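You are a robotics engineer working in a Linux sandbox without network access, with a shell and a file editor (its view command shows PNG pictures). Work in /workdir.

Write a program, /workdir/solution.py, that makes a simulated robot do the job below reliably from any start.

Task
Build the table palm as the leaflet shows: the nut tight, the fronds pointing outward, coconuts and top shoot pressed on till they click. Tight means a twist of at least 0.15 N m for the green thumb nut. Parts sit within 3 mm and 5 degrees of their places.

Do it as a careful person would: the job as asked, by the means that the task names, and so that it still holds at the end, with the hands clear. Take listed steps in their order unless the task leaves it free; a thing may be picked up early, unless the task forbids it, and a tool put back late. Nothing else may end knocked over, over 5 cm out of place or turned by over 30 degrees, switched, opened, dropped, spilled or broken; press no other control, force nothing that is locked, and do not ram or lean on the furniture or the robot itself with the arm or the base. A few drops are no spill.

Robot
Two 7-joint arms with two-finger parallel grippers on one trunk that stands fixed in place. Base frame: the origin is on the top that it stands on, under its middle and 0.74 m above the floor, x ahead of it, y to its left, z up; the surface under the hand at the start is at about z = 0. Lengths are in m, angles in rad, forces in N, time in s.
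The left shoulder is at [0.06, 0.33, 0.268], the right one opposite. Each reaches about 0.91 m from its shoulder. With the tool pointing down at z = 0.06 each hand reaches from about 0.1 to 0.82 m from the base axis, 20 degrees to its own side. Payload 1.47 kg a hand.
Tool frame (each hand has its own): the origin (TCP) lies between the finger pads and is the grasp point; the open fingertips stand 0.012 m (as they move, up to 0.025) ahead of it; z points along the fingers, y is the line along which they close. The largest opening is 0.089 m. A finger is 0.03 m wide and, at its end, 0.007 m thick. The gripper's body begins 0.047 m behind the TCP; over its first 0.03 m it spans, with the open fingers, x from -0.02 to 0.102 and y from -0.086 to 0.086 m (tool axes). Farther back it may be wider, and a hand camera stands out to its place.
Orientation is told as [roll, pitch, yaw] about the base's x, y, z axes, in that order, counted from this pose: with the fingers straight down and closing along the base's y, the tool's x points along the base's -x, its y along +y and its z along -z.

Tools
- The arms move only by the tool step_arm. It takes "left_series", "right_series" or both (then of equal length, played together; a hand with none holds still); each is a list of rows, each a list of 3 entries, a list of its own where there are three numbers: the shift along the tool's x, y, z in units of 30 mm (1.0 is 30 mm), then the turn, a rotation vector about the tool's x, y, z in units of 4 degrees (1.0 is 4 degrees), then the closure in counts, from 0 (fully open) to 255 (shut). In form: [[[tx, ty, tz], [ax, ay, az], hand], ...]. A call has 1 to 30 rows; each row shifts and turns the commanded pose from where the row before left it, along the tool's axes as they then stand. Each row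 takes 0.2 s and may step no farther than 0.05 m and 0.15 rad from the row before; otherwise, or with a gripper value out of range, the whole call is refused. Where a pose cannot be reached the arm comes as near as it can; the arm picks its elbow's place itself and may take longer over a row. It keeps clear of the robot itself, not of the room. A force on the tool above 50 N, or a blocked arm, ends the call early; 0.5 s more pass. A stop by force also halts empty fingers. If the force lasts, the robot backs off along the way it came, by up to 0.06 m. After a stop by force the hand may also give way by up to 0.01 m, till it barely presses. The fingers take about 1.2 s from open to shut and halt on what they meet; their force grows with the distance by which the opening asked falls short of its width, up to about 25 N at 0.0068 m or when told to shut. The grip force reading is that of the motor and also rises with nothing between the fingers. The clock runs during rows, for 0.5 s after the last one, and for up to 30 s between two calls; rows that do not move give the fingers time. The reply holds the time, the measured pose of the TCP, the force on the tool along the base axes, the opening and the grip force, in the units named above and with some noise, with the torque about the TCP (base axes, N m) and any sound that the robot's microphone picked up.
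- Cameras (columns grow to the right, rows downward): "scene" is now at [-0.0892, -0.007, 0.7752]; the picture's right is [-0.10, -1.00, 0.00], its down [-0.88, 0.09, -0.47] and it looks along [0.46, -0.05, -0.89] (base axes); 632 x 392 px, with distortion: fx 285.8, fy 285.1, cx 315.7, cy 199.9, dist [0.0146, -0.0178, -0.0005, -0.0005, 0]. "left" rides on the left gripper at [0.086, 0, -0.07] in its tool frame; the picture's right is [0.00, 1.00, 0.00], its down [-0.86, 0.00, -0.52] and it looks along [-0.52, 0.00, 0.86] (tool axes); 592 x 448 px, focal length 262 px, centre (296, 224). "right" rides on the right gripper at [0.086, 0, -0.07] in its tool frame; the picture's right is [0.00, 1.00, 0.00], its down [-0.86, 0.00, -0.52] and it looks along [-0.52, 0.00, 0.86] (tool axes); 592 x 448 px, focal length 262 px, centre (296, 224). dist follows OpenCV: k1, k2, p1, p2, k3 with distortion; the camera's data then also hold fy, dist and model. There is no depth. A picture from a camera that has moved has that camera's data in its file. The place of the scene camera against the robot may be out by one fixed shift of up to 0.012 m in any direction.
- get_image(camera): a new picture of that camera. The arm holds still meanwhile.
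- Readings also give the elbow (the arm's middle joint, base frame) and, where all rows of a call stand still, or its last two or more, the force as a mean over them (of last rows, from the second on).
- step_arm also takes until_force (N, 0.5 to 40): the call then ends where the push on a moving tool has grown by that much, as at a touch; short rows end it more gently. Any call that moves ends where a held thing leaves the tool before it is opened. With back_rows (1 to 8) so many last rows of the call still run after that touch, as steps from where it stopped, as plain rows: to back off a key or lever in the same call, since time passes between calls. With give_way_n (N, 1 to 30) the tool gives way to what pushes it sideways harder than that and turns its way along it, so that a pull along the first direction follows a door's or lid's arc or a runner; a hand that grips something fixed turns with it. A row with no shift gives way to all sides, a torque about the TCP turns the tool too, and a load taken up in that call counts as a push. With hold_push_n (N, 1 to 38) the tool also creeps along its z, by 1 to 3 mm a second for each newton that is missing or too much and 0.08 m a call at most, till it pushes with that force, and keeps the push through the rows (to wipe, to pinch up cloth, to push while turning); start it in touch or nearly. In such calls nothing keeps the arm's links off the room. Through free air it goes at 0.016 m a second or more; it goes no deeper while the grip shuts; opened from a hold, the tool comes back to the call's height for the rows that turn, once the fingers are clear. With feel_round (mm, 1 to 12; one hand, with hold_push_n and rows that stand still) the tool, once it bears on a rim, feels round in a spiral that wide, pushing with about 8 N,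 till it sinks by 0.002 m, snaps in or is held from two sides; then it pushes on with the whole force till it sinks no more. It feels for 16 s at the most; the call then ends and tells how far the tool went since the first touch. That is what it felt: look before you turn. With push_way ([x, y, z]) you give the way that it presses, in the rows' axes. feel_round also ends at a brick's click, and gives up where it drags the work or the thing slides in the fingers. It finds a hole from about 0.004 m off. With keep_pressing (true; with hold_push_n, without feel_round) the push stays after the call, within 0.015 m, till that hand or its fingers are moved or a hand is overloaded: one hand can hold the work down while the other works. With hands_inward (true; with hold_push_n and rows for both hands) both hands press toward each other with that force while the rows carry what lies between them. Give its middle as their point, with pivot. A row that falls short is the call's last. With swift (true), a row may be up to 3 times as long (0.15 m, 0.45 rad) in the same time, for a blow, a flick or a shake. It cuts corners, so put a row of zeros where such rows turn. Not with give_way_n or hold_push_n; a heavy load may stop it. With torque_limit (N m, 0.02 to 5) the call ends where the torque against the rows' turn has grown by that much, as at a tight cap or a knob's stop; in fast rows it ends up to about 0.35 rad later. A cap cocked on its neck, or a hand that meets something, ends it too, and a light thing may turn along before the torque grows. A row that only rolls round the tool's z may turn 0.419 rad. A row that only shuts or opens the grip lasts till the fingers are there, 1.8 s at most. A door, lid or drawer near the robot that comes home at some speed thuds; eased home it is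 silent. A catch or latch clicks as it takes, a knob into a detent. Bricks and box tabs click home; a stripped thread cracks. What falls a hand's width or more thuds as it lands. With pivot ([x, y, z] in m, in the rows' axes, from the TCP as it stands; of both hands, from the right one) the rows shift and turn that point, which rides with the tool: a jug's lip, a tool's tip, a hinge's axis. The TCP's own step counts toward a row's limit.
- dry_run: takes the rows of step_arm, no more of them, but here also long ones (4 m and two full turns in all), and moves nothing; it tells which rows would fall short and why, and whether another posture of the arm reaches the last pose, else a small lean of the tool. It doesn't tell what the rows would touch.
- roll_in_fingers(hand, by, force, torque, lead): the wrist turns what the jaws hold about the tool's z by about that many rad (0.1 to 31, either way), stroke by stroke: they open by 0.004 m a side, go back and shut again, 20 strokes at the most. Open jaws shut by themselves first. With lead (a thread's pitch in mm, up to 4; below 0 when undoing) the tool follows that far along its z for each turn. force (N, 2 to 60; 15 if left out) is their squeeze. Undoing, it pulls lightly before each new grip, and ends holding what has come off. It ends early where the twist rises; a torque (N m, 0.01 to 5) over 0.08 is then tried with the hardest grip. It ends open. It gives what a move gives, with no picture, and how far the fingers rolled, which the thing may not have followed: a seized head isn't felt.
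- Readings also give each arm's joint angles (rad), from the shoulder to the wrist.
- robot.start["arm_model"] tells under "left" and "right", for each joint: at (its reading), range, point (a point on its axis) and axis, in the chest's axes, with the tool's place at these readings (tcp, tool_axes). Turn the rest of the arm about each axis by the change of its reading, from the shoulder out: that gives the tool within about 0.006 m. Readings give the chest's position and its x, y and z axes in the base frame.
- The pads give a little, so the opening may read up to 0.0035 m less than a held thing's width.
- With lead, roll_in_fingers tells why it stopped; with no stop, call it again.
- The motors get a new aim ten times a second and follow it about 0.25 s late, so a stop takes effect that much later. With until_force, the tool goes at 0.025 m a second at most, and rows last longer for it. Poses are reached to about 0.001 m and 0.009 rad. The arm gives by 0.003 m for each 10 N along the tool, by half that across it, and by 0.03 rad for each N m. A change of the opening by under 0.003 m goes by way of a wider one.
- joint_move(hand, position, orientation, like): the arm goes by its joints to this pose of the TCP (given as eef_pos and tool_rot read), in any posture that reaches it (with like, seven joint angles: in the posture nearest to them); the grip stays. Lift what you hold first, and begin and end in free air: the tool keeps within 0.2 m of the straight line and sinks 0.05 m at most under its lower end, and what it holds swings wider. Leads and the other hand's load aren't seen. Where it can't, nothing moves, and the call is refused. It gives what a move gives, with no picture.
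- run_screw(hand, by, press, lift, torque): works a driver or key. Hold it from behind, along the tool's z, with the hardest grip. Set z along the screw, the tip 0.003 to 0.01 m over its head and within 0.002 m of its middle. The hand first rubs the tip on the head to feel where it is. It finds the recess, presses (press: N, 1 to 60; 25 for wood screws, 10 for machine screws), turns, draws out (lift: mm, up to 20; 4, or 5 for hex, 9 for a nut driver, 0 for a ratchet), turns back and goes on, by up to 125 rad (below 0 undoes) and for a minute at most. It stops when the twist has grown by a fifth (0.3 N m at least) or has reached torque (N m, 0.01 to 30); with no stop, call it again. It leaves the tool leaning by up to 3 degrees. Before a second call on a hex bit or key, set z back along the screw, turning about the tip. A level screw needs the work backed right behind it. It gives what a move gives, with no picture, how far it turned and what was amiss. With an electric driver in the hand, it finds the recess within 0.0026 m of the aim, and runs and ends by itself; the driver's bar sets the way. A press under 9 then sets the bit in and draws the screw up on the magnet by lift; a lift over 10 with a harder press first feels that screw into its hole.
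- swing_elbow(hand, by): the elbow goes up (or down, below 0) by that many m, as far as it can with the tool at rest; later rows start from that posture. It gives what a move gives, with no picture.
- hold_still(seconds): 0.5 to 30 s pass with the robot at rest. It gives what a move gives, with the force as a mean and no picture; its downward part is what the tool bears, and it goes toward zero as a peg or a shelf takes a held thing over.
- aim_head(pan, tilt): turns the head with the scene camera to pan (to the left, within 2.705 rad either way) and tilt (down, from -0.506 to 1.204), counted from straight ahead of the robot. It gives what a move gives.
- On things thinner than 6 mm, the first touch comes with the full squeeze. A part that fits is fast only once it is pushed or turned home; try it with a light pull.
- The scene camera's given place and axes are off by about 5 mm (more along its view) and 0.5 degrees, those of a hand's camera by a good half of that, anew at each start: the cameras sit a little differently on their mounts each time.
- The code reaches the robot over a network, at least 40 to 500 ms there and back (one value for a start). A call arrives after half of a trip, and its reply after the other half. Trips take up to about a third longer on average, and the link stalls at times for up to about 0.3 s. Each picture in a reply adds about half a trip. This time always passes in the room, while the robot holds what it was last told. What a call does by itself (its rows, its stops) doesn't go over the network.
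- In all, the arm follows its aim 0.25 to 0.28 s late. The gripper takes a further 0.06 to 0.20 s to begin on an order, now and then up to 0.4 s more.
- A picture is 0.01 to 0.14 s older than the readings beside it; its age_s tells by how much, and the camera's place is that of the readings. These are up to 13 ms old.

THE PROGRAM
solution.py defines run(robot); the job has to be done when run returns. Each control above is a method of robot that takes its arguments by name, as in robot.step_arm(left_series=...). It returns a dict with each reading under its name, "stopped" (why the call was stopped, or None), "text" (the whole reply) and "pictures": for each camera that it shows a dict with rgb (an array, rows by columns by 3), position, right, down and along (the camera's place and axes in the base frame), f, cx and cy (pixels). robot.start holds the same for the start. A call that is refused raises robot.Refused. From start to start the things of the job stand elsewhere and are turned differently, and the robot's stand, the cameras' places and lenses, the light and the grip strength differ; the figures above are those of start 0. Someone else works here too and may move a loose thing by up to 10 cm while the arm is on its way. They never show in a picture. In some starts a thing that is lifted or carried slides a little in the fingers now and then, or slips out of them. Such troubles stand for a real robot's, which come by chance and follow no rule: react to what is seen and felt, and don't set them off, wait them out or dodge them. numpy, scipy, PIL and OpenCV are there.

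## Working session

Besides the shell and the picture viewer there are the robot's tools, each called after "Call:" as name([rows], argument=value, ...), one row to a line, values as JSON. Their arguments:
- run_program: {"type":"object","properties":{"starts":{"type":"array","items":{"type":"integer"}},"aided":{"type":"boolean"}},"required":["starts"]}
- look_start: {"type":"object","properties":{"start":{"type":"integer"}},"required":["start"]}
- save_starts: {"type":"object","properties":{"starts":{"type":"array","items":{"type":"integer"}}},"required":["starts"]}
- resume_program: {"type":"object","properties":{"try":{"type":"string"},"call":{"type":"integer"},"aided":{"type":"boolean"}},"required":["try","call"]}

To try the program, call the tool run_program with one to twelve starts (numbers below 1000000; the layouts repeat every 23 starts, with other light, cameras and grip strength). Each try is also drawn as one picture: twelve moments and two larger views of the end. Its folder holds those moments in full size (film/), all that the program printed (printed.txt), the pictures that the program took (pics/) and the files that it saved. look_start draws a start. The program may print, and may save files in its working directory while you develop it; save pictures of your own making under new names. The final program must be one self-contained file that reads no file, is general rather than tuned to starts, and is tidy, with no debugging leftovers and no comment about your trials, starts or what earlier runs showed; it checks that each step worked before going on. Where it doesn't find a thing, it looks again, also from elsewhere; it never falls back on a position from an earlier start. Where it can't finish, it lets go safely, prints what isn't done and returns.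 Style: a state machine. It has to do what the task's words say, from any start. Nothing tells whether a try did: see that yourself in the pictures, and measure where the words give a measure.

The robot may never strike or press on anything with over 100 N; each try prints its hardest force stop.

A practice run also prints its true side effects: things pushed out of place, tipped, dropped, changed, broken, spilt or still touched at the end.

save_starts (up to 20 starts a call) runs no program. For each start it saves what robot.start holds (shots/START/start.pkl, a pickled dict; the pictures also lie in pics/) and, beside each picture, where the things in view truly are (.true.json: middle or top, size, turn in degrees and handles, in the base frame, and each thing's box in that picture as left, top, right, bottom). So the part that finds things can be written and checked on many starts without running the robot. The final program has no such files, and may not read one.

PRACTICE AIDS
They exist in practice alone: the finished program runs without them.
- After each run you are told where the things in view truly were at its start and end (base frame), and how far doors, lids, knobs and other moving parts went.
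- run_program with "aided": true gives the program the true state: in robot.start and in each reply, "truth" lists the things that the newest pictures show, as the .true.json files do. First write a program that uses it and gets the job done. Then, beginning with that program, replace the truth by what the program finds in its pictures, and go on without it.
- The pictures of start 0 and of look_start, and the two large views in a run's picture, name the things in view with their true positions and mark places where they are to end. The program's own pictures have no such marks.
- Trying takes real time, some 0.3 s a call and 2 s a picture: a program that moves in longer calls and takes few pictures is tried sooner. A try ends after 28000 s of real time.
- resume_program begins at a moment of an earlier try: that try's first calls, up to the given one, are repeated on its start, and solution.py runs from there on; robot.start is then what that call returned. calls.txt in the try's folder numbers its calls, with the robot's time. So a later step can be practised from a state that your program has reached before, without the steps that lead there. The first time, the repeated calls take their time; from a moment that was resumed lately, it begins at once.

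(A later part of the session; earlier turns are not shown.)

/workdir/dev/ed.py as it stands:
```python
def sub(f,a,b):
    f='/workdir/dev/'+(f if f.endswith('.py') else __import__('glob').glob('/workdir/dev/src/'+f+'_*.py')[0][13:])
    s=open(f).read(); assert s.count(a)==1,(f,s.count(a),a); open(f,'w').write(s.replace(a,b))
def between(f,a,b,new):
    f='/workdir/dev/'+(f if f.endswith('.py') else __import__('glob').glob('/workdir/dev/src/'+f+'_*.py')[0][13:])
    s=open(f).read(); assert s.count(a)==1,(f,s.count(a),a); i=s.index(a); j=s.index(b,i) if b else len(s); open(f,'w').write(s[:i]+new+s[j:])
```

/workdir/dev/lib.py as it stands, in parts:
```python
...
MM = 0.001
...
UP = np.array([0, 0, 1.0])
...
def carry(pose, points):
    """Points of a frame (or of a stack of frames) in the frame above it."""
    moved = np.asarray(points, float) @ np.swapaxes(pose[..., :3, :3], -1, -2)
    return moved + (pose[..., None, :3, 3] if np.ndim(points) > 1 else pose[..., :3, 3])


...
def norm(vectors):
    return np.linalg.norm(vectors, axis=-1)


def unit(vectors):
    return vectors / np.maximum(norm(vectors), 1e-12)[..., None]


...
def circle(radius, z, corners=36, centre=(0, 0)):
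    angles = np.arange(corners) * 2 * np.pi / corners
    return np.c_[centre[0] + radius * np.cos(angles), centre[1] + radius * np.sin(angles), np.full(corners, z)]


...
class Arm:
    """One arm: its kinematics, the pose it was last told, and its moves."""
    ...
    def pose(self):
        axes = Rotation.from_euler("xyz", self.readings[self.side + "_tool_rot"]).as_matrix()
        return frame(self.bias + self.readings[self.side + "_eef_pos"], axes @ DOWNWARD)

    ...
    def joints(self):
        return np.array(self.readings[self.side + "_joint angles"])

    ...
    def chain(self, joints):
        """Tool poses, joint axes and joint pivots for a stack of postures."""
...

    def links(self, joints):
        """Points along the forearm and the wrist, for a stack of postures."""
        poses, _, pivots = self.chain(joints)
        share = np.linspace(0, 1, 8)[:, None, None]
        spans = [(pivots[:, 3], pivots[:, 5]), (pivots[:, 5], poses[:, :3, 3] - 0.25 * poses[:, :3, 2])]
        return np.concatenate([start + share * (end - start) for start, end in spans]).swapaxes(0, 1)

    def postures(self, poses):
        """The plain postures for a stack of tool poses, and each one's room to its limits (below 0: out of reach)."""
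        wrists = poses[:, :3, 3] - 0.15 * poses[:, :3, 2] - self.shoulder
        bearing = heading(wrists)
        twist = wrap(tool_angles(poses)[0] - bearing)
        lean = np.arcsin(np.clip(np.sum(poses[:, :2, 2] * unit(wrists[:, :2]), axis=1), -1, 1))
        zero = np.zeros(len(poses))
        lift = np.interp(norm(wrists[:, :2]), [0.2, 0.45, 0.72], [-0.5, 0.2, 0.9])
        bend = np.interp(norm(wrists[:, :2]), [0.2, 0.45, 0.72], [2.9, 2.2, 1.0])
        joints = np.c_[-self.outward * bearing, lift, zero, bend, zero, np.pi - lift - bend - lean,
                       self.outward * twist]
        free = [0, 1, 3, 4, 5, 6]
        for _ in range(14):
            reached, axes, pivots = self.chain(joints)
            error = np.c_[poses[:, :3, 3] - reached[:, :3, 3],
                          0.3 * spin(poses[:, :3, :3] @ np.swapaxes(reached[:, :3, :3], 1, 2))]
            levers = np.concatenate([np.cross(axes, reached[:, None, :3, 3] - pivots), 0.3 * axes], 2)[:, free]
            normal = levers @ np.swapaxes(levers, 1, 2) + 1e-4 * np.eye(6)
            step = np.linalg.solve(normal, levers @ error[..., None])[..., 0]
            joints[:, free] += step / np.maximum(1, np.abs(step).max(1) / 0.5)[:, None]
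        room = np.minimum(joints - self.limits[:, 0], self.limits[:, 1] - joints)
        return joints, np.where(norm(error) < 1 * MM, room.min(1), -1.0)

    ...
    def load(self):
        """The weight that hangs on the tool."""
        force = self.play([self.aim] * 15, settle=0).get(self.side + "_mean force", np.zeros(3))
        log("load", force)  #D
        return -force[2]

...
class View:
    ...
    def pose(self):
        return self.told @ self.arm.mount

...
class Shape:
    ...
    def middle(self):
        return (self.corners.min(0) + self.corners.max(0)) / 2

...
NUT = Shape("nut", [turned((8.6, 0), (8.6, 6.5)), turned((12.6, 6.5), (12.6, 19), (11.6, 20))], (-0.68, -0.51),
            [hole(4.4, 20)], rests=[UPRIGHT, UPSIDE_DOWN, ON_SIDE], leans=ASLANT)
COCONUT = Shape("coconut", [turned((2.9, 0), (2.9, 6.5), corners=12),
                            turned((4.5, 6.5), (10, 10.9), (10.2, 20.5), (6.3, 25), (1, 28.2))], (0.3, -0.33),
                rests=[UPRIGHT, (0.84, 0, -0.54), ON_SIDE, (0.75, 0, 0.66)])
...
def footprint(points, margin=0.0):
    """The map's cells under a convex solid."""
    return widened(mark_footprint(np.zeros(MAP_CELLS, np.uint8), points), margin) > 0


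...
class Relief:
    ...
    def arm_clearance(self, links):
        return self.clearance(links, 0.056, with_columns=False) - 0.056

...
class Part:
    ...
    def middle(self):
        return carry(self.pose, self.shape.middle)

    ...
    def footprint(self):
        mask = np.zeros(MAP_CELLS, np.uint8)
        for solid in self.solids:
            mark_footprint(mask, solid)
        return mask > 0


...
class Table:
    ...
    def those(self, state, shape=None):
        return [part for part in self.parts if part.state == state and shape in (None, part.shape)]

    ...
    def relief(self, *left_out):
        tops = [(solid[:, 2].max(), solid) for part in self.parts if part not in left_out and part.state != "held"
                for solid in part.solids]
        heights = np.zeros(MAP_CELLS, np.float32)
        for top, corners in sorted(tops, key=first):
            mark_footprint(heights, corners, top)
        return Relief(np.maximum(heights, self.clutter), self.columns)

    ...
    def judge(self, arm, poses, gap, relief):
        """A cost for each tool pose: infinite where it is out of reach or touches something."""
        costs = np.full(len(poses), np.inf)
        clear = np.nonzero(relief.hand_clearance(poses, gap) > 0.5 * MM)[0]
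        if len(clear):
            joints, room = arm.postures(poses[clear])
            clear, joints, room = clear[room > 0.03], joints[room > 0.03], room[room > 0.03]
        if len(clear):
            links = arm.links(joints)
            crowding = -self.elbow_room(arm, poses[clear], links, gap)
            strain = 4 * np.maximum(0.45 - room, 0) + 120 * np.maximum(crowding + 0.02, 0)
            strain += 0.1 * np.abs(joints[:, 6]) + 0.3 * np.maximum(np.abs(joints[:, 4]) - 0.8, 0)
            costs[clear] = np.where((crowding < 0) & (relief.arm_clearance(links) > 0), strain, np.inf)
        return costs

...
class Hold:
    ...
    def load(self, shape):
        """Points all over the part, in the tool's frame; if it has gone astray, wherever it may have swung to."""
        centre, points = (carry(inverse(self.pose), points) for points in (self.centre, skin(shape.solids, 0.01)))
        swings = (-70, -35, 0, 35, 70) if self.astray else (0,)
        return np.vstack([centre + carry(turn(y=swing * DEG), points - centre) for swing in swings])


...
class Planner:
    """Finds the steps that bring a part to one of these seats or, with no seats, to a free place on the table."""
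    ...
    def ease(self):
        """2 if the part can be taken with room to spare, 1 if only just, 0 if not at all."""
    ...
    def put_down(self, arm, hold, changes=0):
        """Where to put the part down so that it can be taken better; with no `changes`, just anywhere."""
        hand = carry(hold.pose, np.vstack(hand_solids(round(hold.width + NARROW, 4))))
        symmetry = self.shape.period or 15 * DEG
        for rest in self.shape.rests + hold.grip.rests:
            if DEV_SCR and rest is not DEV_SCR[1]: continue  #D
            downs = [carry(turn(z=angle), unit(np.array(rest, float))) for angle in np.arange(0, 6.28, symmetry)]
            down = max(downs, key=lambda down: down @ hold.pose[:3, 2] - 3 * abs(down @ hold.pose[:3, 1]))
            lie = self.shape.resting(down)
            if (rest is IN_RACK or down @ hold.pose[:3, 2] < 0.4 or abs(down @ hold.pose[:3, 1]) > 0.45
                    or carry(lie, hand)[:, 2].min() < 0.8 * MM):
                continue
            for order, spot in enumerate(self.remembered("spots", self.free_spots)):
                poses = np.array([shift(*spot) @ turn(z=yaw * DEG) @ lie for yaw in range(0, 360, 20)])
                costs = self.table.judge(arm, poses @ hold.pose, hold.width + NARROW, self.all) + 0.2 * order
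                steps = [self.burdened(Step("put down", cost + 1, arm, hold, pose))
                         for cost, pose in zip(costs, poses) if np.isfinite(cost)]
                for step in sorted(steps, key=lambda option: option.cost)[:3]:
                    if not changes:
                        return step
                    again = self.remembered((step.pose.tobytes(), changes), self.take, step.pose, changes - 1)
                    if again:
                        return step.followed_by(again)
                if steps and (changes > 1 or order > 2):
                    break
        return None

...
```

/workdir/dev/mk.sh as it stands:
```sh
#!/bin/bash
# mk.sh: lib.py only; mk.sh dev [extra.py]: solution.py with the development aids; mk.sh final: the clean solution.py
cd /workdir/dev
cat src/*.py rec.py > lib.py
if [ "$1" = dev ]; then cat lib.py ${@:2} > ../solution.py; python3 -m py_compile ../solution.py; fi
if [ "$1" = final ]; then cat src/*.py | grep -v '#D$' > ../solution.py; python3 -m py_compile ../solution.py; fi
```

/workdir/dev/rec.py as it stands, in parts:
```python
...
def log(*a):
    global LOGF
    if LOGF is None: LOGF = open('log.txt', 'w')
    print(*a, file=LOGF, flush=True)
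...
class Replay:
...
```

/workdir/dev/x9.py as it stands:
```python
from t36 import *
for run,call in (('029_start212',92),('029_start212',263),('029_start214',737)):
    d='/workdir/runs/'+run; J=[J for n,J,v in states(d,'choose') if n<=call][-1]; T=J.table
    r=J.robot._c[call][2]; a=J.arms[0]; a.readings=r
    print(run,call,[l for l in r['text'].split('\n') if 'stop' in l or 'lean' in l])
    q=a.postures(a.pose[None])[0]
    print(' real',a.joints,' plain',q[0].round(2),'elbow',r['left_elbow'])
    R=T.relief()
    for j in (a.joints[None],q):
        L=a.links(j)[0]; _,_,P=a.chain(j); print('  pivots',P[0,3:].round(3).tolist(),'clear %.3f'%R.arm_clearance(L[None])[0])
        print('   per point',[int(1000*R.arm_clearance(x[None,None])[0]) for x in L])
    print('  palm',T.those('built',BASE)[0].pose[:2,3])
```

```bash
cd /workdir/dev; export OMP_NUM_THREADS=1 OPENBLAS_NUM_THREADS=1; timeout 200 python3 x9.py 2>&1 | cut -c1-260; python3 - <<'E'
import pickle
s=pickle.load(open('/workdir/shots/0/start.pkl','rb')) if __import__('os').path.exists('/workdir/shots/0/start.pkl') else None
print(s and s['arm_model']['left']['range'])
E
```

```text
029_start212 92 ['the left forearm leant on something, up to 32 N', 'stops so far: 1', 'stopped in row 18 (left hand): the arm was blocked (forearm on something outside); the commanded pose is now the measured one']
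 real [ 0.134  0.553  0.85   2.293  0.195  0.086 -1.091]  plain [ 1.02  0.38  0.    2.18  1.22  0.37 -1.82] elbow [0.2361, 0.2662, 0.5004]
  pivots [[0.236, 0.266, 0.499], [0.289, 0.026, 0.249], [0.289, 0.026, 0.249], [0.345, -0.065, 0.186]] clear 0.006
   per point [425, 389, 362, 313, 277, 77, 41, 6, 6, 9, 12, 179, 182, 185, 189, 192]
  pivots [[0.142, 0.197, 0.522], [0.276, -0.018, 0.278], [0.276, -0.018, 0.278], [0.344, -0.064, 0.186]] clear 0.192
   per point [425, 390, 355, 321, 286, 268, 233, 199, 199, 198, 197, 196, 195, 194, 193, 192]
  palm [0.3196 0.0706]
029_start212 263 ['the left forearm leant on something, up to 24 N', 'stops so far: 2', 'stopped in row 25 (left hand): the arm was blocked; the commanded pose is now the measured one']
 real [ 0.154  0.681  0.881  2.232 -0.082  0.089 -0.953]  plain [ 1.08  0.44  0.    2.11  1.27  0.42 -1.92] elbow [0.2647, 0.2601, 0.4767]
  pivots [[0.262, 0.258, 0.475], [0.287, 0.006, 0.232], [0.287, 0.006, 0.232], [0.322, -0.099, 0.177]] clear 0.023
   per point [380, 367, 349, 291, 92, 58, 23, 88, 88, 92, 96, 164, 168, 172, 176, 180]
  pivots [[0.14, 0.179, 0.512], [0.261, -0.047, 0.271], [0.261, -0.047, 0.271], [0.321, -0.099, 0.177]] clear 0.181
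   per point [415, 381, 346, 312, 295, 260, 226, 214, 214, 213, 211, 187, 185, 183, 182, 180]
  palm [0.3196 0.0706]
029_start214 737 ['the left forearm leant on something, up to 28 N', 'stops so far: 1', 'stopped in row 7 (left hand): the arm was blocked (forearm on something outside); the commanded pose is now the measured one']
 real [ 0.77   1.234  0.607  1.086  0.696  0.29  -1.583]  plain [ 1.08  1.16  0.    1.01  1.4   0.55 -1.8 ] elbow [0.2469, 0.1039, 0.3234]
  pivots [[0.248, 0.106, 0.324], [0.349, -0.204, 0.193], [0.349, -0.204, 0.193], [0.409, -0.297, 0.139]] clear -0.013
   per point [217, 210, 191, 24, 5, -12, 27, 91, 91, 92, 92, 92, 92, 93, 93, 93]
  pivots [[0.196, 0.074, 0.337], [0.349, -0.213, 0.206], [0.349, -0.213, 0.206], [0.409, -0.297, 0.139]] clear 0.001
   per point [242, 234, 206, 74, 19, 0, 41, 105, 105, 103, 102, 100, 98, 97, 95, 93]
  palm [ 0.3194 -0.08  ]
[[-3.05433, 3.05433], [-2.02458, 2.05949], [-3.05433, 3.05433], [-0.05236, 3.15905], [-3.05433, 3.05433], [-1.65806, 3.10669], [-3.05433, 3.05433]]
```

```bash
cd /workdir/dev; cat rec.py; cat t36.py | head -40; cat x3.py; cat x1.py; cat t26.py
```

```text
# ---------------------------------------------------------------- development only
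import pickle, os, time, traceback
np.set_printoptions(precision=4, suppress=True, linewidth=170)
LOGF = None
def log(*a):
    global LOGF
    if LOGF is None: LOGF = open('log.txt', 'w')
    print(*a, file=LOGF, flush=True)
def extra(r):
    return [l for l in r.get('text', '').split('\n') if l and not l.startswith(('time', 'left_', 'right_', 'chest', 'head', 'left joints allow', 'right joints allow'))]
class Recorder:
    def __init__(s, robot):
        s._r = robot; s.start = robot.start; s.Refused = robot.Refused; s._f = open('rec.pkl', 'wb'); s.n = 0; s.npic = 0
        pickle.dump(('start', {}, robot.start), s._f)
    def __getattr__(s, name):
        if name.startswith('_'): raise AttributeError(name)
        def call(**k):
            r = getattr(s._r, name)(**k); s.n += 1
            q = dict(r); q.pop('truth', None)
            if q.get('pictures'):
                q['pictures'] = {c: dict(p, rgb=cv2.imencode('.png', p['rgb'])[1]) for c, p in q['pictures'].items()}
            pickle.dump((name, k, q), s._f); s._f.flush()
            if name == 'get_image':
                s.npic += 1; r['pictures'][k['camera']]['tag'] = s.n
            elif name != 'dry_run':
                hs = [h for h in ('left', 'right') if h + '_series' in k or k.get('hand') == h] or ['left', 'right']
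                o = {a: b for a, b in k.items() if 'series' not in a and a != 'push_way'}
                log('  #%d %.1f %s' % (s.n, r['time'], name), o or '', *['%s n%d %s F%s M%s g%.4f/%.0f' % (h[0], len(k.get(h + '_series', [])), r[h + '_eef_pos'], r[h + '_ft_force'], r[h + '_moment'], r[h + '_finger_gap'], r[h + '_gripper_force']) for h in hs], (r['stopped'] or '')[:70], [x[:230] for x in extra(r) if not x.startswith('stopped in')] or '')
            return r
        return call
def read_rec(d):
    out = []
    with open(d + '/rec.pkl', 'rb') as f:
        while True:
            try: out.append(pickle.load(f))
            except Exception: return out
def unpack(r, n=None):
    r = dict(r)
    if r.get('pictures'): r['pictures'] = {c: dict(p, tag=n, rgb=cv2.imdecode(p['rgb'], 1) if p['rgb'].ndim < 3 else p['rgb']) for c, p in r['pictures'].items()}
    return r
class EndOfRecord(BaseException): pass
class Replay:
    class Refused(Exception): pass
    def __init__(s, d):
        s._c = read_rec(d); s.start = s._c[0][2]; s.n = 0
    def __getattr__(s, name):
        if name.startswith('_'): raise AttributeError(name)
        def call(**k):
            s.n += 1
            if s.n >= len(s._c) or s._c[s.n][0] != name: raise EndOfRecord((s.n, name))
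            return unpack(s._c[s.n][2], s.n)
        return call
def load_views(d):
    """all views of a recorded run, by call number, and the arms"""
    rb = Replay(d); arms = {h: Arm(rb, h) for h in ('left', 'right')}; V = {}
    for n, (name, k, r) in enumerate(rb._c):
        if 'left_eef_pos' in r:
            for a in arms.values(): a.readings = r
        if name == 'get_image':
            c = k['camera']
            if c in arms:
                V[n] = View(unpack(r, n)['pictures'][c], arms[c]); V[n].readings = arms[c].readings
    return arms, V

import copyreg, sys, types
if __name__ not in sys.modules or sys.modules[__name__].__dict__ is not globals():
    class _M(types.ModuleType):
        def __getattr__(s, n):
            if n in _G: return _G[n]
            raise AttributeError(n)
    _G = globals(); _MOD = _M(__name__)
else: _MOD = sys.modules[__name__]
DEV_LIMIT = 99
DEV_IMS = []
def _shape(name): return [k for k in KIT if k.name == name][0]
copyreg.pickle(Shape, lambda s: (_shape, (s.name,)))
def _view(d):
    v = object.__new__(View); v.__dict__.update(d); v.rgb = cv2.imdecode(v.rgb, 1); v.liked = (None, None); return v
def _pack(v):
    if 'png' not in v.__dict__: v.png = cv2.imencode('.png', v.rgb)[1]
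    return _view, ({**{k: v.__dict__[k] for k in ('arm', 'gap', 'size', 'focal', 'centre', 'told', 'tool')}, 'rgb': v.png},)
copyreg.pickle(View, _pack)
def _grip(name, i): return GRIPS[_shape(name)][i]
def _grip2(d): return Grip(**d)
copyreg.pickle(Grip, lambda g: ([(_grip, (s.name, i)) for s in GRIPS for i, x in enumerate(GRIPS[s]) if x is g] + [(_grip2, (g.__dict__,))])[0])
class _P(pickle.Pickler):
    def persistent_id(s, o):
        if isinstance(o, Recorder): return 'robot'
        if isinstance(o, Arm): return o.side
DEV_LOCKS = []
def dev_lock():
    import fcntl
    f = open('/tmp/palm_lock%d' % (os.getpid() % 2), 'w'); fcntl.flock(f, fcntl.LOCK_EX); DEV_LOCKS.append(f)
def dev_state(job, state):
    import ctypes, gc
    if DEV_LOCKS: gc.collect()
    ctypes.CDLL('libc.so.6').malloc_trim(0)
    while DEV_LOCKS: DEV_LOCKS.pop().close()
    sys.modules[__name__] = _MOD; dev_unscramble(job, state)
    if state.__name__ in DEV_CK:
        with open('ck%d.pkl' % job.robot.n, 'wb') as f:
            _P(f).dump((state.__name__, {**job.__dict__, **({'views': []} if state.__name__ != 'take' else {})}, [{k: v for k, v in a.__dict__.items() if k != 'readings'} for a in job.arms]))
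DEV_CK = ('choose', 'proceed', 'screw', 'enter', 'lift')
def dev_trouble(job, e):
    log('!! TROUBLE', repr(e))
    if not isinstance(e, (Setback, job.robot.Refused)):
        log(traceback.format_exc()); job.bugs = getattr(job, 'bugs', 0) + 1
        if job.bugs > 1: job.fruitless = 99
def dev_name(q, shape):
    return '%s:%s %.1f %s%d/%d' % (q.kind, q.arm.side[0], q.cost, 'abcdef'[GRIPS[shape].index(q.hold.grip)] if q.hold.grip in GRIPS[shape] else 'M', *q.hold.family[2:4]) + (' > ' + dev_name(q.then, shape) if q.then else '')
def dev_step(job):
    q = job.step
    log('step', dev_name(q, job.part.shape), 'open %.0f' % (q.hold.opening * 1000), 'at', (q.pose[:3, 3] * 1000).round(), 'tool', (np.array(tool_angles(q.tool)) / DEG).round(), 'out', q.way_out)
def dev_target_old(job, view):
    s = job.part.shape; T = job.table
    target = T.those('built', {COCONUT: COLLAR, FROND: CROWN, SHOOT: NUT}.get(s, BASE))[0]
    v = view.without(job.part.solids); seen = refine(target.shape, target.pose, [v], ON_TABLE)
    log('target %.2f' % merit(target.shape, target.pose, [v]), (difference(seen, target.pose) * np.repeat([1000, 1 / DEG], 3)).round(1))
def dev_load(job, path):
    class U(pickle.Unpickler):
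        def persistent_load(s, k): return job.robot if k == 'robot' else job.arms[k == 'right']
        def find_class(s, m, n): return globals()[n] if n in globals() and not m.startswith(('numpy', 'builtins', 'collections')) else super().find_class(m, n)
    name, d, arms = U(open(path, 'rb')).load()
    for a, x in zip(job.arms, arms): a.__dict__.update(x)
    d.pop('arms'); job.__dict__.update(d); job.table.arms = job.arms; return getattr(job, name)
def dev_restore(job):
    if job.robot.start['time'] > 1:
        path = open('/workdir/dev/resume.txt').read().split()[0]; job.robot.n = int(path.split('ck')[-1][:-4])
        return dev_load(job, path)
def dev_crop(view, part, txt, size=240):
    p = part.shape.outline(view, part.pose, 2.5)[0]; u = view.project(carry(part.pose, np.vstack([p, part.shape.seen_spots(view, part.pose)])))
    w = np.clip(view.project(carry(part.pose, part.shape.corners)), 0, view.size); ctr = (w.min(0) + w.max(0)) / 2; r = np.ptp(w, axis=0).max() * .6 + 8; k = size / 2 / r
    M = np.array([[k, 0, size / 2 - k * ctr[0]], [0, k, size / 2 - k * ctr[1]]]); im = cv2.warpAffine((255 * (view.rgb[..., ::-1] / 255.) ** .7).astype(np.uint8), M, (size, size), flags=cv2.INTER_CUBIC)
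    for q in np.clip(u @ M[:, :2].T + M[:, 2], -1e4, 1e4): cv2.circle(im, (int(q[0] * 16), int(q[1] * 16)), 8, (0, 0, 255), -1, cv2.LINE_AA, 4)
    cv2.putText(im, txt, (3, 12), 0, .42, (0, 255, 255), 1); return im
def dev_show(txt, views, part):
    os.makedirs('show', exist_ok=True)
    for i, v in enumerate(views):
        n = v.arm.robot.n; cv2.imwrite('show/%04d_%03d.png' % (n, len(DEV_IMS)), dev_crop(v, part, '%d %s' % (n, txt))); DEV_IMS.append(0)
DEV_SCR = []
DEV_SCRAMBLE = ()
def dev_scramble(job, shape, loose):
    """practice only: set a part down gently on another side, then forget where it is"""
    done = job.__dict__.setdefault('scrambled', set())
    if shape.name not in DEV_SCRAMBLE or shape.name in done: return False
    done.add(shape.name)
    import fcntl
    with open('/tmp/scr_' + shape.name.split()[-1], 'a+') as f:
        fcntl.flock(f, fcntl.LOCK_EX); f.write('x'); k = f.tell()
    rests = [r for r in shape.rests[1:] if r is not IN_RACK]
    for i in range(len(rests)):
        rest = rests[(k + i) % len(rests)]
        for part in loose[:2]:
            DEV_SCR[:] = [part, rest]
            step = Planner(job.table, part).first_step()
            log('SCRAMBLE', shape.name, rest, step and dev_name(step, shape))
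            if step: job.part, job.seats, job.step = part, [], step; return True
    DEV_SCR.clear(); return False
def dev_unscramble(job, state):
    if DEV_SCR and (state.__name__ == 'choose' or job.hold and job.hold.failures > 1):
        part = DEV_SCR[0]; DEV_SCR.clear()
        if part in job.table.those('loose'):
            a = np.random.default_rng(job.robot.n).uniform(0, 6.28); log('SCRAMBLED to', part.middle, part.pose[2, :3])
            job.table.parts.remove(part); job.clues.append(part.middle + 0.1 * np.array([np.cos(a), np.sin(a), 0])); job.fruitless = 0
from lib import *
import lib,glob
lib.log=lambda *a:None; lib.dev_show=lambda *a:None
def states(d,kind):
    rb=Replay(d)
    for f in sorted(glob.glob(d+'/ck*.pkl'),key=lambda f:int(f.split('ck')[-1][:-4])):
        n=int(f.split('ck')[-1][:-4]); J=Job(rb); st=dev_load(J,f)
        if st.__name__!=kind: continue
        m=max(i for i in range(n+1) if rb._c[i][0]=='get_image'); last=[c[2] for c in rb._c[:m] if 'left_eef_pos' in c[2]][-1]
        for a in J.arms: a.readings=last
        c=rb._c[m][1]['camera']; yield n,J,View(unpack(rb._c[m][2])['pictures'][c],J.arms[c=='right'])
if __name__=='__main__':
  for d in sorted(glob.glob('/workdir/runs/%s*'%sys.argv[1])):
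    o=[]
    for n,J,v in states(d,'enter'):
        top=max([p for p in J.table.those('built') if p.shape not in PLUGGED and p.shape is not NUT],key=lambda p:p.pose[2,3])
        w=v.without(J.part.solids); pose=refine(top.shape,top.pose,[w],ON_TABLE)
        far=max(merit(top.shape,refine(top.shape,shift(*c)@top.pose,[w],ON_TABLE),[w]) for c in circle(.02,0,6))
        o.append('%s>%s %.2f/%.2f/%.2f %.1f'%(J.part.shape.name[:3],top.shape.name[:3],merit(top.shape,top.pose,[w]),merit(top.shape,pose,[w]),far,norm(pose[:2,3]-top.pose[:2,3])*1000))
    print(d[-2:],' | '.join(o))
from t36 import *
# replays every locate of some runs with the new sighted_near, and compares with the pose that the run went on with
import re
for d in sorted(glob.glob('/workdir/runs/%s*'%sys.argv[1])):
    arms,V=load_views(d); L=open(d+'/log.txt').read()
    loc=[(int(a),int(b)) for a,b in re.findall(r'== locate [a-z ]*call (\d+)(?:(?!\n== ).|\n(?!== ))*\n== plan [a-z ]*call (\d+)',L)]
    S=list(states(d,'lift')); o=[]
    for n,J,v in S:
        a,b=max([x for x in loc if x[1]<n],key=lambda x:x[1]); vs=[V[k] for k in V if a<k<=b]
        for w in vs: w.arm=J.arms[w.arm.side=='right']
        s=J.part.shape; true=J.step.pose; p=Part(s,true)
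        t=time.time(); sc,q=sighted_near(p,vs); q=settled(s,q,vs)
        ang=angle_between(q[2,:3],true[2,:3])/DEG if s is FROND else angle_between(q[:3,2],true[:3,2])/DEG; dist=norm(carry(q,s.middle)-p.middle)*1000
        o.append('%s %.2f %.0fs%s'%(s.name[:3],sc,time.time()-t,' **%d:%.0fdeg %.0fmm'%(n,ang,dist) if ang>8 or dist>3 else ''))
    print(d[-3:],' | '.join(o),flush=True)
from t36 import *
import copy as cp
d='/workdir/runs/'+sys.argv[1]
for n,J,v in states(d,'choose'):
    if len(J.table.those('built'))>=1: break
T=J.table
want=sys.argv[2].split(',')
print('palm',T.those('built',BASE)[0].pose[:2,3])
def name(q,s):
    o=[]
    while q: o.append('%s%s%d'%(q.kind[0],q.arm.side[0],GRIPS[s].index(q.hold.grip))); q=q.then
    return '>'.join(o)
done=set()
while shape_due(T):
    s=shape_due(T)
    L=T.those('loose',s)
    if not L: T.parts.append(Part(s,shift(0.9,0.9,0),confirmed=True)); L=T.those('loose',s)
    p=L[0]
    if s not in done and (want==['all'] or s.name.split()[0] in want):
        done.add(s)
        spots=Planner(T,p).free_spots()[:1]+[np.array([0.192,-0.022])]
        for i,rest in enumerate(s.rests):
            if rest is IN_RACK or (i==0 and s is not FROND): continue
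            for spot in spots:
                o=[]
                for yaw in (10,100,190,280):
                    p.pose=shift(*spot)@turn(z=yaw*DEG)@s.resting(rest)
                    t=time.time(); q=Planner(T,p,free_seats(T,s)).first_step()
                    o.append('%s %.0f (%.0fs)'%(name(q,s),q.cost,time.time()-t) if q else 'NONE (%.0fs)'%(time.time()-t))
                print(s.name,rest,spot.round(2),' | '.join(o),flush=True)
    p.pose=free_seats(T,s)[0]; p.state='built'
from lib import *
import lib
SH={k.name:k for k in KIT}
lib.log=lambda *a:None
def load(s):
    rb=Replay(__import__('glob').glob('../runs/0[01][89]_start%d'%s)[0]); J=Job(rb); T=J.table
    P,T.clutter=pickle.load(open('lay/lay%d.pkl'%s,'rb')); T.parts=[Part(SH[n],p,confirmed=True) for n,p in P]; T.top=footprint(np.array([p.middle for p in T.parts]),.04)
    base=T.those('loose',BASE)[0]; base.state='built'; base.pose=shift(*base.pose[:2,3]); J.palm='seen'; J.inspected=True; return J
def nm(q,shape): return '%s:%s%.1f %s%d/%d'%(q.kind[0],q.arm.side[0],q.cost,'abcdef'[GRIPS[shape].index(q.hold.grip)],*q.hold.family[2:4])
if __name__=='__main__':
  for s in map(int,sys.argv[1:]):
    J=load(s); T=J.table; out=[]; t=time.time()
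    for rnd in range(40):
        t1=time.time(); st=J.choose()
        if st.__name__=='survey': out.append('MISSING '+shape_due(T).name); T.parts.append(Part(shape_due(T),free_seats(T,shape_due(T))[0],'built')); continue
        if st.__name__!='locate': break
        p=J.part; shape=p.shape; q=J.step or Planner(T,p,J.seats).first_step(); tl=angle_between(p.pose[:3,2],UP)/DEG
        if not q:
            out.append('%s NONE %s t%d %.0fs'%(shape.name.upper(),(p.middle[:2]*1000).round(),tl,time.time()-t1)); p.pose=J.seats[0]; p.state='built'; continue
        txt=[nm(q,shape)]; c0=q.cost; J.arm=q.arm
        while q and q.kind in('take','hand over') and len(txt)<6:
            p.state='held'; q=Planner(T,p,J.seats).next_step(q.arm,q.hold); txt.append(nm(q,shape) if q else 'LOST')
        if not q: p.pose=J.seats[0]; p.state='built'
        else: p.pose=q.pose; p.state='built' if q.kind=='mount' else 'loose'
        if len(txt)>2 or p.state=='loose' or c0>3.5 or not q: out.append('%s %s t%d %.0fs'%(shape.name[:2],' '.join(txt),tl,time.time()-t1))
    print(s,'%.0fs'%(time.time()-t),st.__name__,' | '.join(out),flush=True)
```

```bash
cd /workdir/dev; export OMP_NUM_THREADS=1 OPENBLAS_NUM_THREADS=1; cat > x10.py <<'E'
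from t36 import *
rows=[]
for run in ('029_start212','029_start214','029_start211','029_start216','028_start205'):
    rb=Replay('/workdir/runs/'+run); arms=[Arm(rb,s) for s in('left','right')]
    for name,k,r in rb._c[::4]:
        if 'left_eef_pos' not in r: continue
        for a in arms:
            if a.side+'_series' not in k: continue
            a.readings=r; q=a.postures(a.pose[None])[0]
            P=a.chain(q)[2][0]; R=a.chain(a.joints[None])[2][0]; ax=unit(P[6]-P[1])
            f=lambda p:(p-P[1])-ax*((p-P[1])@ax)
            e,g=f(P[3]),f(R[3]); rows.append((a.outward,q[0,4],np.arctan2(ax@np.cross(e,g),e@g),a.pose[2,3]))
R=np.array(rows)
for o in (1,-1):
    for lo,hi in ((-3,-1),(-1,-.5),(-.5,-.15),(-.15,.15),(.15,.5),(.5,1),(1,3)):
        m=(R[:,0]==o)&(R[:,1]>lo)&(R[:,1]<=hi)
        if m.any(): print(o,lo,hi,m.sum(),np.quantile(R[m,2],[0,.1,.5,.9,1]).round(2))
E
timeout 500 python3 x10.py
```

```text
1 -3 -1 7 [0.01 0.08 0.16 0.21 0.23]
1 -1 -0.5 21 [-0.33 -0.27 -0.01  0.05  0.09]
1 -0.5 -0.15 19 [-0.58 -0.34  0.    0.16  0.99]
1 -0.15 0.15 263 [-0.59 -0.08 -0.01  0.09  0.47]
1 0.15 0.5 49 [-0.43 -0.15 -0.05  0.07  0.15]
1 0.5 1 48 [-0.8  -0.4  -0.04  0.09  0.25]
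1 1 3 27 [-0.56 -0.29 -0.01  0.02  0.06]
-1 -3 -1 5 [-0.08 -0.08  0.07  0.13  0.17]
-1 -1 -0.5 23 [-0.44 -0.41 -0.01  0.14  0.32]
-1 -0.5 -0.15 26 [-0.65 -0.06 -0.    0.19  0.82]
-1 -0.15 0.15 244 [-0.65 -0.07  0.    0.15  0.76]
-1 0.15 0.5 28 [-0.47 -0.17 -0.    0.24  0.34]
-1 0.5 1 29 [-0.23 -0.17 -0.    0.14  0.45]
-1 1 3 23 [-0.79 -0.01  0.    0.37  1.18]
```

```bash
cd /workdir/dev; export OMP_NUM_THREADS=1 OPENBLAS_NUM_THREADS=1; cat > e33.py <<'E'
from ed import *
between('b','    def links(self, joints):','    def postures(self','''    def links(self, joints):
        """Points along the forearm and the wrist, for a stack of postures.

        The more the tool leans sideways, the more the arm may swing its elbow out, so those points are added."""
        poses, _, pivots = self.chain(joints)
        sway = -0.45 * self.outward * joints[:, 4:5]
        swing = Rotation.from_rotvec(sway * unit(pivots[:, 6] - pivots[:, 1]))
        swung = [pivots[:, 1] + swing.apply(pivots[:, joint] - pivots[:, 1]) - 0.03 * np.abs(sway) * UP
                 for joint in (3, 5)]
        spans = [(pivots[:, 3], pivots[:, 5]), (pivots[:, 5], poses[:, :3, 3] - 0.25 * poses[:, :3, 2]), swung]
        share = np.linspace(0, 1, 8)[:, None, None]
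        return np.concatenate([start + share * (end - start) for start, end in spans]).swapaxes(0, 1)

''')
sub('h','''            costs[clear] = np.where((crowding < 0) & (relief.arm_clearance(links) > 0), strain, np.inf)''',
'''            headroom = relief.arm_clearance(links)
            strain += 60 * np.maximum(0.025 - headroom, 0)
            costs[clear] = np.where((crowding < 0) & (headroom > 0), strain, np.inf)''')
sub('j','''or carry(lie, hand)[:, 2].min() < 0.8 * MM):''','''or carry(lie, hand)[:, 2].min() < (0.8 if hold.misread is None else -1.5) * MM):''')
E
python3 e33.py && ./mk.sh && timeout 200 python3 x9.py 2>&1 | grep -a "clear"; (timeout 550 python3 t26.py 46 48 56 60 > p1.txt 2>&1 &  timeout 550 python3 t26.py 88 90 49 80 > p2.txt 2>&1; wait); cut -c1-600 p1.txt p2.txt
```

```text
  pivots [[0.236, 0.266, 0.499], [0.289, 0.026, 0.249], [0.289, 0.026, 0.249], [0.345, -0.065, 0.186]] clear 0.003
  pivots [[0.142, 0.197, 0.522], [0.276, -0.018, 0.278], [0.276, -0.018, 0.278], [0.344, -0.064, 0.186]] clear 0.051
  pivots [[0.262, 0.258, 0.475], [0.287, 0.006, 0.232], [0.287, 0.006, 0.232], [0.322, -0.099, 0.177]] clear 0.023
  pivots [[0.14, 0.179, 0.512], [0.261, -0.047, 0.271], [0.261, -0.047, 0.271], [0.321, -0.099, 0.177]] clear 0.041
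  pivots [[0.248, 0.106, 0.324], [0.349, -0.204, 0.193], [0.349, -0.204, 0.193], [0.409, -0.297, 0.139]] clear -0.028
  pivots [[0.196, 0.074, 0.337], [0.349, -0.213, 0.206], [0.349, -0.213, 0.206], [0.409, -0.297, 0.139]] clear -0.026
46 58s finish fr t:l4.3 a-32/10 p:l3.5 a-32/10 t1 6s | fr t:l5.4 a-32/10 p:l3.9 a-32/10 t2 6s | fr t:r7.7 c-180/0 h:l5.4 a32/-10 m:l1.7 a32/-10 t156 3s | fr t:l3.7 a-32/10 m:l2.3 a-32/10 t12 1s
48 69s finish fr t:l4.5 c0/9 p:l3.3 c0/9 t1 6s | fr t:l7.0 e-15/0 p:l5.3 e-15/0 t1 11s | fr t:r4.3 c15/0 p:r4.1 c15/0 t11 7s | fr t:l9.5 a32/-10 m:l2.4 a32/-10 t11 3s | fr t:l9.8 a-32/10 m:l2.5 a-32/10 t11 2s | fr t:l13.3 a-32/10 m:l3.5 a-32/10 t11 1s
56 56s finish co t:r2.7 b-30/0 p:r2.4 b-30/0 t0 8s | fr t:l7.9 a-32/10 m:l1.6 a-32/10 t11 3s | fr t:l7.9 a-32/10 m:l1.7 a-32/10 t12 0s | fr t:l9.7 a32/-10 m:l2.4 a32/-10 t11 0s | to t:r3.3 b-90/-9 h:l2.3 a0/0 m:l0.0 a0/0 t85 4s
60 35s finish fr t:l6.5 d0/0 h:r4.1 a32/-10 m:r1.7 a32/-10 t67 4s
88 43s finish COCONUT NONE [524. 409.] t57 0s | nu t:l2.8 b-45/8 p:l1.7 b-45/8 t0 3s | fr t:l8.5 a32/-10 m:l2.3 a32/-10 t11 2s | fr t:l6.4 a32/-10 m:l2.7 a32/-10 t11 0s
90 80s finish NUT NONE [486.  57.] t89 0s | fr t:l3.8 a-32/10 p:l3.1 a-32/10 t11 6s | fr t:l3.9 c-15/9 p:l3.1 c-15/9 t11 5s | fr t:l4.0 a-32/10 p:l3.4 a-32/10 t1 3s | fr t:l4.3 a-32/10 m:l3.2 a-32/10 t11 0s | fr t:l42.4 b0/0 m:l2.0 b0/0 t2 38s
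49 39s finish fr t:l4.1 d0/0 p:l1.2 d0/0 t67 2s | fr t:r5.5 d0/0 h:l3.9 a-32/10 m:l1.6 a-32/10 t66 7s | fr t:l3.5 a32/-10 m:l1.8 a32/-10 t11 3s | fr t:l3.5 a32/-10 m:l1.8 a32/-10 t11 1s | fr t:l4.4 a32/-10 m:l2.3 a32/-10 t11 0s | fr t:l4.8 a32/-10 m:l2.8 a32/-10 t11 0s
80 46s finish fr t:l3.6 a-32/10 m:l2.6 a-32/10 t11 4s | fr t:l6.3 a-32/10 m:l1.8 a-32/10 t10 4s | fr t:l4.5 a32/-10 m:l2.9 a32/-10 t10 2s | fr t:l5.0 c15/0 p:l3.3 c15/0 t12 2s
```

```bash
cd /workdir/dev; export OMP_NUM_THREADS=1 OPENBLAS_NUM_THREADS=1; python3 - <<'E'
from ed import *
sub('b','- 0.03 * np.abs(sway) * UP','- 0.11 * np.abs(sway) * UP')
E
./mk.sh; timeout 200 python3 x9.py 2>&1 | grep -a "clear" | sed 's/.*clear/clear/'; cat > x11.py <<'E'
from t26 import *
for s,shape in ((88,COCONUT),(90,NUT)):
    J=load(s); T=J.table
    for p in T.those('loose',shape):
        print(s,p.middle.round(3),p.pose[2,:3].round(2),[ (o.shape.name,o.middle.round(3)) for o in T.parts if o is not p and norm(o.middle-p.middle)<0.09], 'clutter',T.clutter[footprint(circle(0.04,0,centre=p.middle))].max(), Planner(T,p).ease())
E
timeout 300 python3 x11.py; ls ../runs | grep -E "start(88|90|180|203|182|205)$"
```

```text
clear -0.004
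clear 0.008
clear 0.021
clear -0.005
clear -0.053
clear -0.076
88 [0.453 0.6   0.014] [ 0. -0.  1.] [] clutter 0.0 2
88 [0.414 0.04  0.014] [ 0. -0.  1.] [] clutter 0.0 2
88 [0.524 0.409 0.01 ] [-0.84  0.    0.54] [] clutter 0.14029518 0
90 [0.486 0.057 0.013] [-1. -0.  0.] [] clutter 0.13267867 0
019_start88
019_start90
027_start180
027_start182
028_start205
```

```bash
cd /workdir/dev; export OMP_NUM_THREADS=1 OPENBLAS_NUM_THREADS=1; python3 - <<'E'
import re,glob
for d in sorted(glob.glob('../runs/02[5789]_*')):
    try: L=open(d+'/log.txt',errors='ignore').read()
    except: continue
    o=[]
    for m in re.finditer(r'== locate ([a-z ]*?)  call (\d+)(?:(?!\n== )(?:.|\n))*?\nlocate (\S+) survey (\S+)',L):
        s,sv=float(m[3]),float(m[4])
        if s<0.5 or sv<0.45:
            nxt=re.findall(r'\n== (\w+)',L[m.end():m.end()+9000])[:3]
            o.append('%s@%s %.2f/%.2f %s'%(m[1][:5],m[2],s,sv,'OK' if nxt[:3]==['plan','take','lift'] else '>'.join(nxt)))
    print(d[8:],' | '.join(o))
E
```

```text
025_start140 cocon@337 0.43/0.51 plan>take>proceed | crown@363 0.62/0.44 plan>take>proceed | frond@498 0.47/0.55 plan>take>proceed | frond@631 0.44/0.56 plan>take>recover | frond@682 0.64/0.30 plan>take>proceed | frond@850 0.48/0.64 plan>take>proceed | top s@1000 0.48/0.36 plan>take>proceed
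025_start141 nut@393 0.02/0.69 choose>seek>choose
025_start143 cocon@332 0.45/0.43 plan>take>proceed
025_start144 frond@588 0.53/0.28 plan>take>proceed | frond@845 0.45/0.48 plan>take>proceed | top s@1107 0.50/0.44 plan>take>proceed
025_start145 top s@696 0.49/0.33 plan>take>recover | top s@711 0.44/0.49 plan>take>proceed
025_start148 mediu@129 0.03/1.10 choose>seek>choose | cocon@395 0.46/0.60 plan>take>proceed | cocon@453 0.48/0.51 plan>take>proceed | top s@787 0.48/0.38 plan>take>proceed
025_start149 mediu@165 0.10/1.05 choose>seek>choose | top s@737 0.42/0.34 plan>take>proceed
025_start150 
025_start151 cocon@419 0.36/0.40 plan>take>proceed | crown@462 0.04/0.73 choose>seek>choose | frond@682 0.68/0.43 plan>take>recover | frond@749 0.47/0.69 plan>take>proceed
027_start161 top s@739 0.51/0.42 OK
027_start164 cocon@280 0.60/0.43 OK | top s@723 0.47/0.38 OK
027_start166 cocon@328 0.10/0.48 choose>locate>plan | cocon@361 0.14/0.35 choose>locate>choose | cocon@371 0.23/0.34 choose>survey>choose | top s@845 0.47/0.36 OK
027_start173 top s@713 0.52/0.36 OK
027_start174 large@73 0.47/0.56 OK | small@234 0.01/1.10 choose>seek>choose | cocon@368 0.37/0.40 OK | top s@809 0.42/0.33 OK
027_start177 cocon@331 0.47/0.46 OK | frond@660 0.52/0.42 OK | top s@767 0.52/0.32 OK
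027_start178 large@73 0.01/0.97 choose>seek>choose | top s@739 0.50/0.42 OK
027_start179 large@74 0.01/0.79 choose>seek>choose | cocon@379 0.33/0.42 OK | frond@593 0.43/0.58 OK | frond@623 0.55/0.43 OK | top s@783 0.54/0.32 OK
027_start180 small@197 0.04/1.05 choose>seek>choose | cocon@377 0.42/0.47 OK | top s@866 0.47/0.38 OK
027_start181 cocon@281 0.44/0.50 OK | top s@713 0.46/0.25 OK
027_start182 
027_start183 frond@694 0.43/0.55 OK
028_start185 large@73 0.48/0.66 OK | mediu@173 0.02/1.07 choose>seek>choose | cocon@397 0.30/0.40 choose>locate>plan | cocon@407 0.42/0.37 OK | cocon@436 0.62/0.42 OK | top s@857 0.54/0.41 OK
028_start186 top s@784 0.50/0.38 OK
028_start188 cocon@350 0.43/0.46 OK | crown@379 0.03/0.55 choose>survey>choose | top s@853 0.50/0.33 OK
028_start190 frond@951 0.65/0.27 OK | top s@993 0.44/0.34 OK
028_start191 cocon@430 0.32/0.41 choose>locate>recover
028_start192 large@72 0.04/0.86 choose>seek>choose | cocon@395 0.43/0.57 OK | frond@743 0.53/0.44 OK | frond@776 0.49/0.55 OK | top s@823 0.52/0.31 OK
028_start193 small@242 0.04/0.50 choose>seek>choose | cocon@473 0.43/0.37 OK | cocon@500 0.36/0.41 OK | cocon@550 0.33/0.36 OK | cocon@599 0.38/0.33 OK | cocon@644 0.41/0.38 OK | cocon@690 0.38/0.41 OK | cocon@733 0.38/0.38 plan>take>recover | cocon@758 0.39/0.38 OK | cocon@800 0.41/0.39 OK | cocon@842 0.54/0.43 OK | cocon@877 0.36/0.41 OK | cocon@923 0.21/0.36 choose>seek>choose | cocon@933 0.26/0.32 choose>locate>choose | cocon@949 0.18/0.30 choose>locate>choose | cocon@955 0.23/0.26 choose>locate>choose | cocon@965 0.00/0.06 choose>survey>choose | cocon@1024 0.13/0.39 choose>locate>choose | cocon@1034 0.00/0.34 choose>locate>choose | cocon@1037 0.31/0.34 choose>survey>choose | cocon@1103 0.28/0.35 choose>locate>choose | cocon@1110 0.25/0.35 choose>locate>choose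 | cocon@1116 0.27/0.31 choose>survey>choose | cocon@1182 0.16/0.37 choose>locate>choose | cocon@1197 0.29/0.34 choose>finish
028_start194 mediu@184 0.05/0.88 choose>seek>choose | cocon@339 0.45/0.59 OK | cocon@371 0.47/0.53 OK | top s@403 0.48/0.31 OK | top s@815 0.40/0.48 OK
028_start195 mediu@173 0.06/1.00 choose>seek>choose | top s@765 0.44/0.33 OK
028_start198 frond@549 0.48/0.39 plan>take>recover | frond@756 0.45/0.50 plan>take>recover | frond@768 0.37/0.45 plan>take>recover | frond@824 0.44/0.37 plan>take>recover | frond@840 0.37/0.44 plan>take>recover | frond@856 0.34/0.37 plan>take>recover | frond@873 0.45/0.34 plan>take>recover | frond@884 0.43/0.45 plan>take>recover | frond@898 0.48/0.43 plan>take>recover | frond@913 0.39/0.48 plan>take>recover | frond@926 0.44/0.39 plan>take>recover | frond@943 0.30/0.44 plan>take>recover | frond@961 0.28/0.30 plan>take>recover | frond@972 0.33/0.28 plan>take>recover | frond@984 0.37/0.33 plan>take>recover | frond@1002 0.46/0.37 plan>take>recover
028_start205 colla@322 0.06/0.77 choose>seek>choose | cocon@415 0.45/0.45 OK
028_start206 frond@606 0.65/0.44 plan>take>recover | frond@786 0.62/0.44 OK | top s@858 0.47/0.35 OK
029_start208 large@153 0.48/0.59 OK | small@673 0.49/0.42 plan>recover>choose | small@679 0.00/1.10 choose>seek>choose | small@756 0.27/0.16 choose>survey>choose | small@824 0.49/0.47 plan>recover>choose | small@831 0.24/0.16 choose>locate>choose | small@841 0.17/0.16 choose>survey>choose | small@906 0.48/0.55 plan>recover>choose | small@913 0.33/0.29 plan>take>recover | small@929 0.20/0.33 choose>seek>choose | small@965 0.26/0.32 choose>locate>choose | small@971 0.18/0.15 choose>survey>choose | small@1048 0.24/0.27 choose>locate>choose | small@1058 0.14/0.23 choose>survey>choose | small@1123 0.49/0.47 plan>recover>choose
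029_start211 mediu@277 0.06/0.93 choose>seek>choose | cocon@593 0.25/0.38 choose>locate>plan | cocon@702 0.37/0.38 OK
029_start212 small@509 0.11/0.66 choose>seek>choose | cocon@756 0.44/0.46 OK
029_start214 cocon@585 0.00/0.61 choose>seek>choose
029_start216 cocon@519 0.49/0.47 OK | cocon@553 0.39/0.41 OK
029_start219 
```

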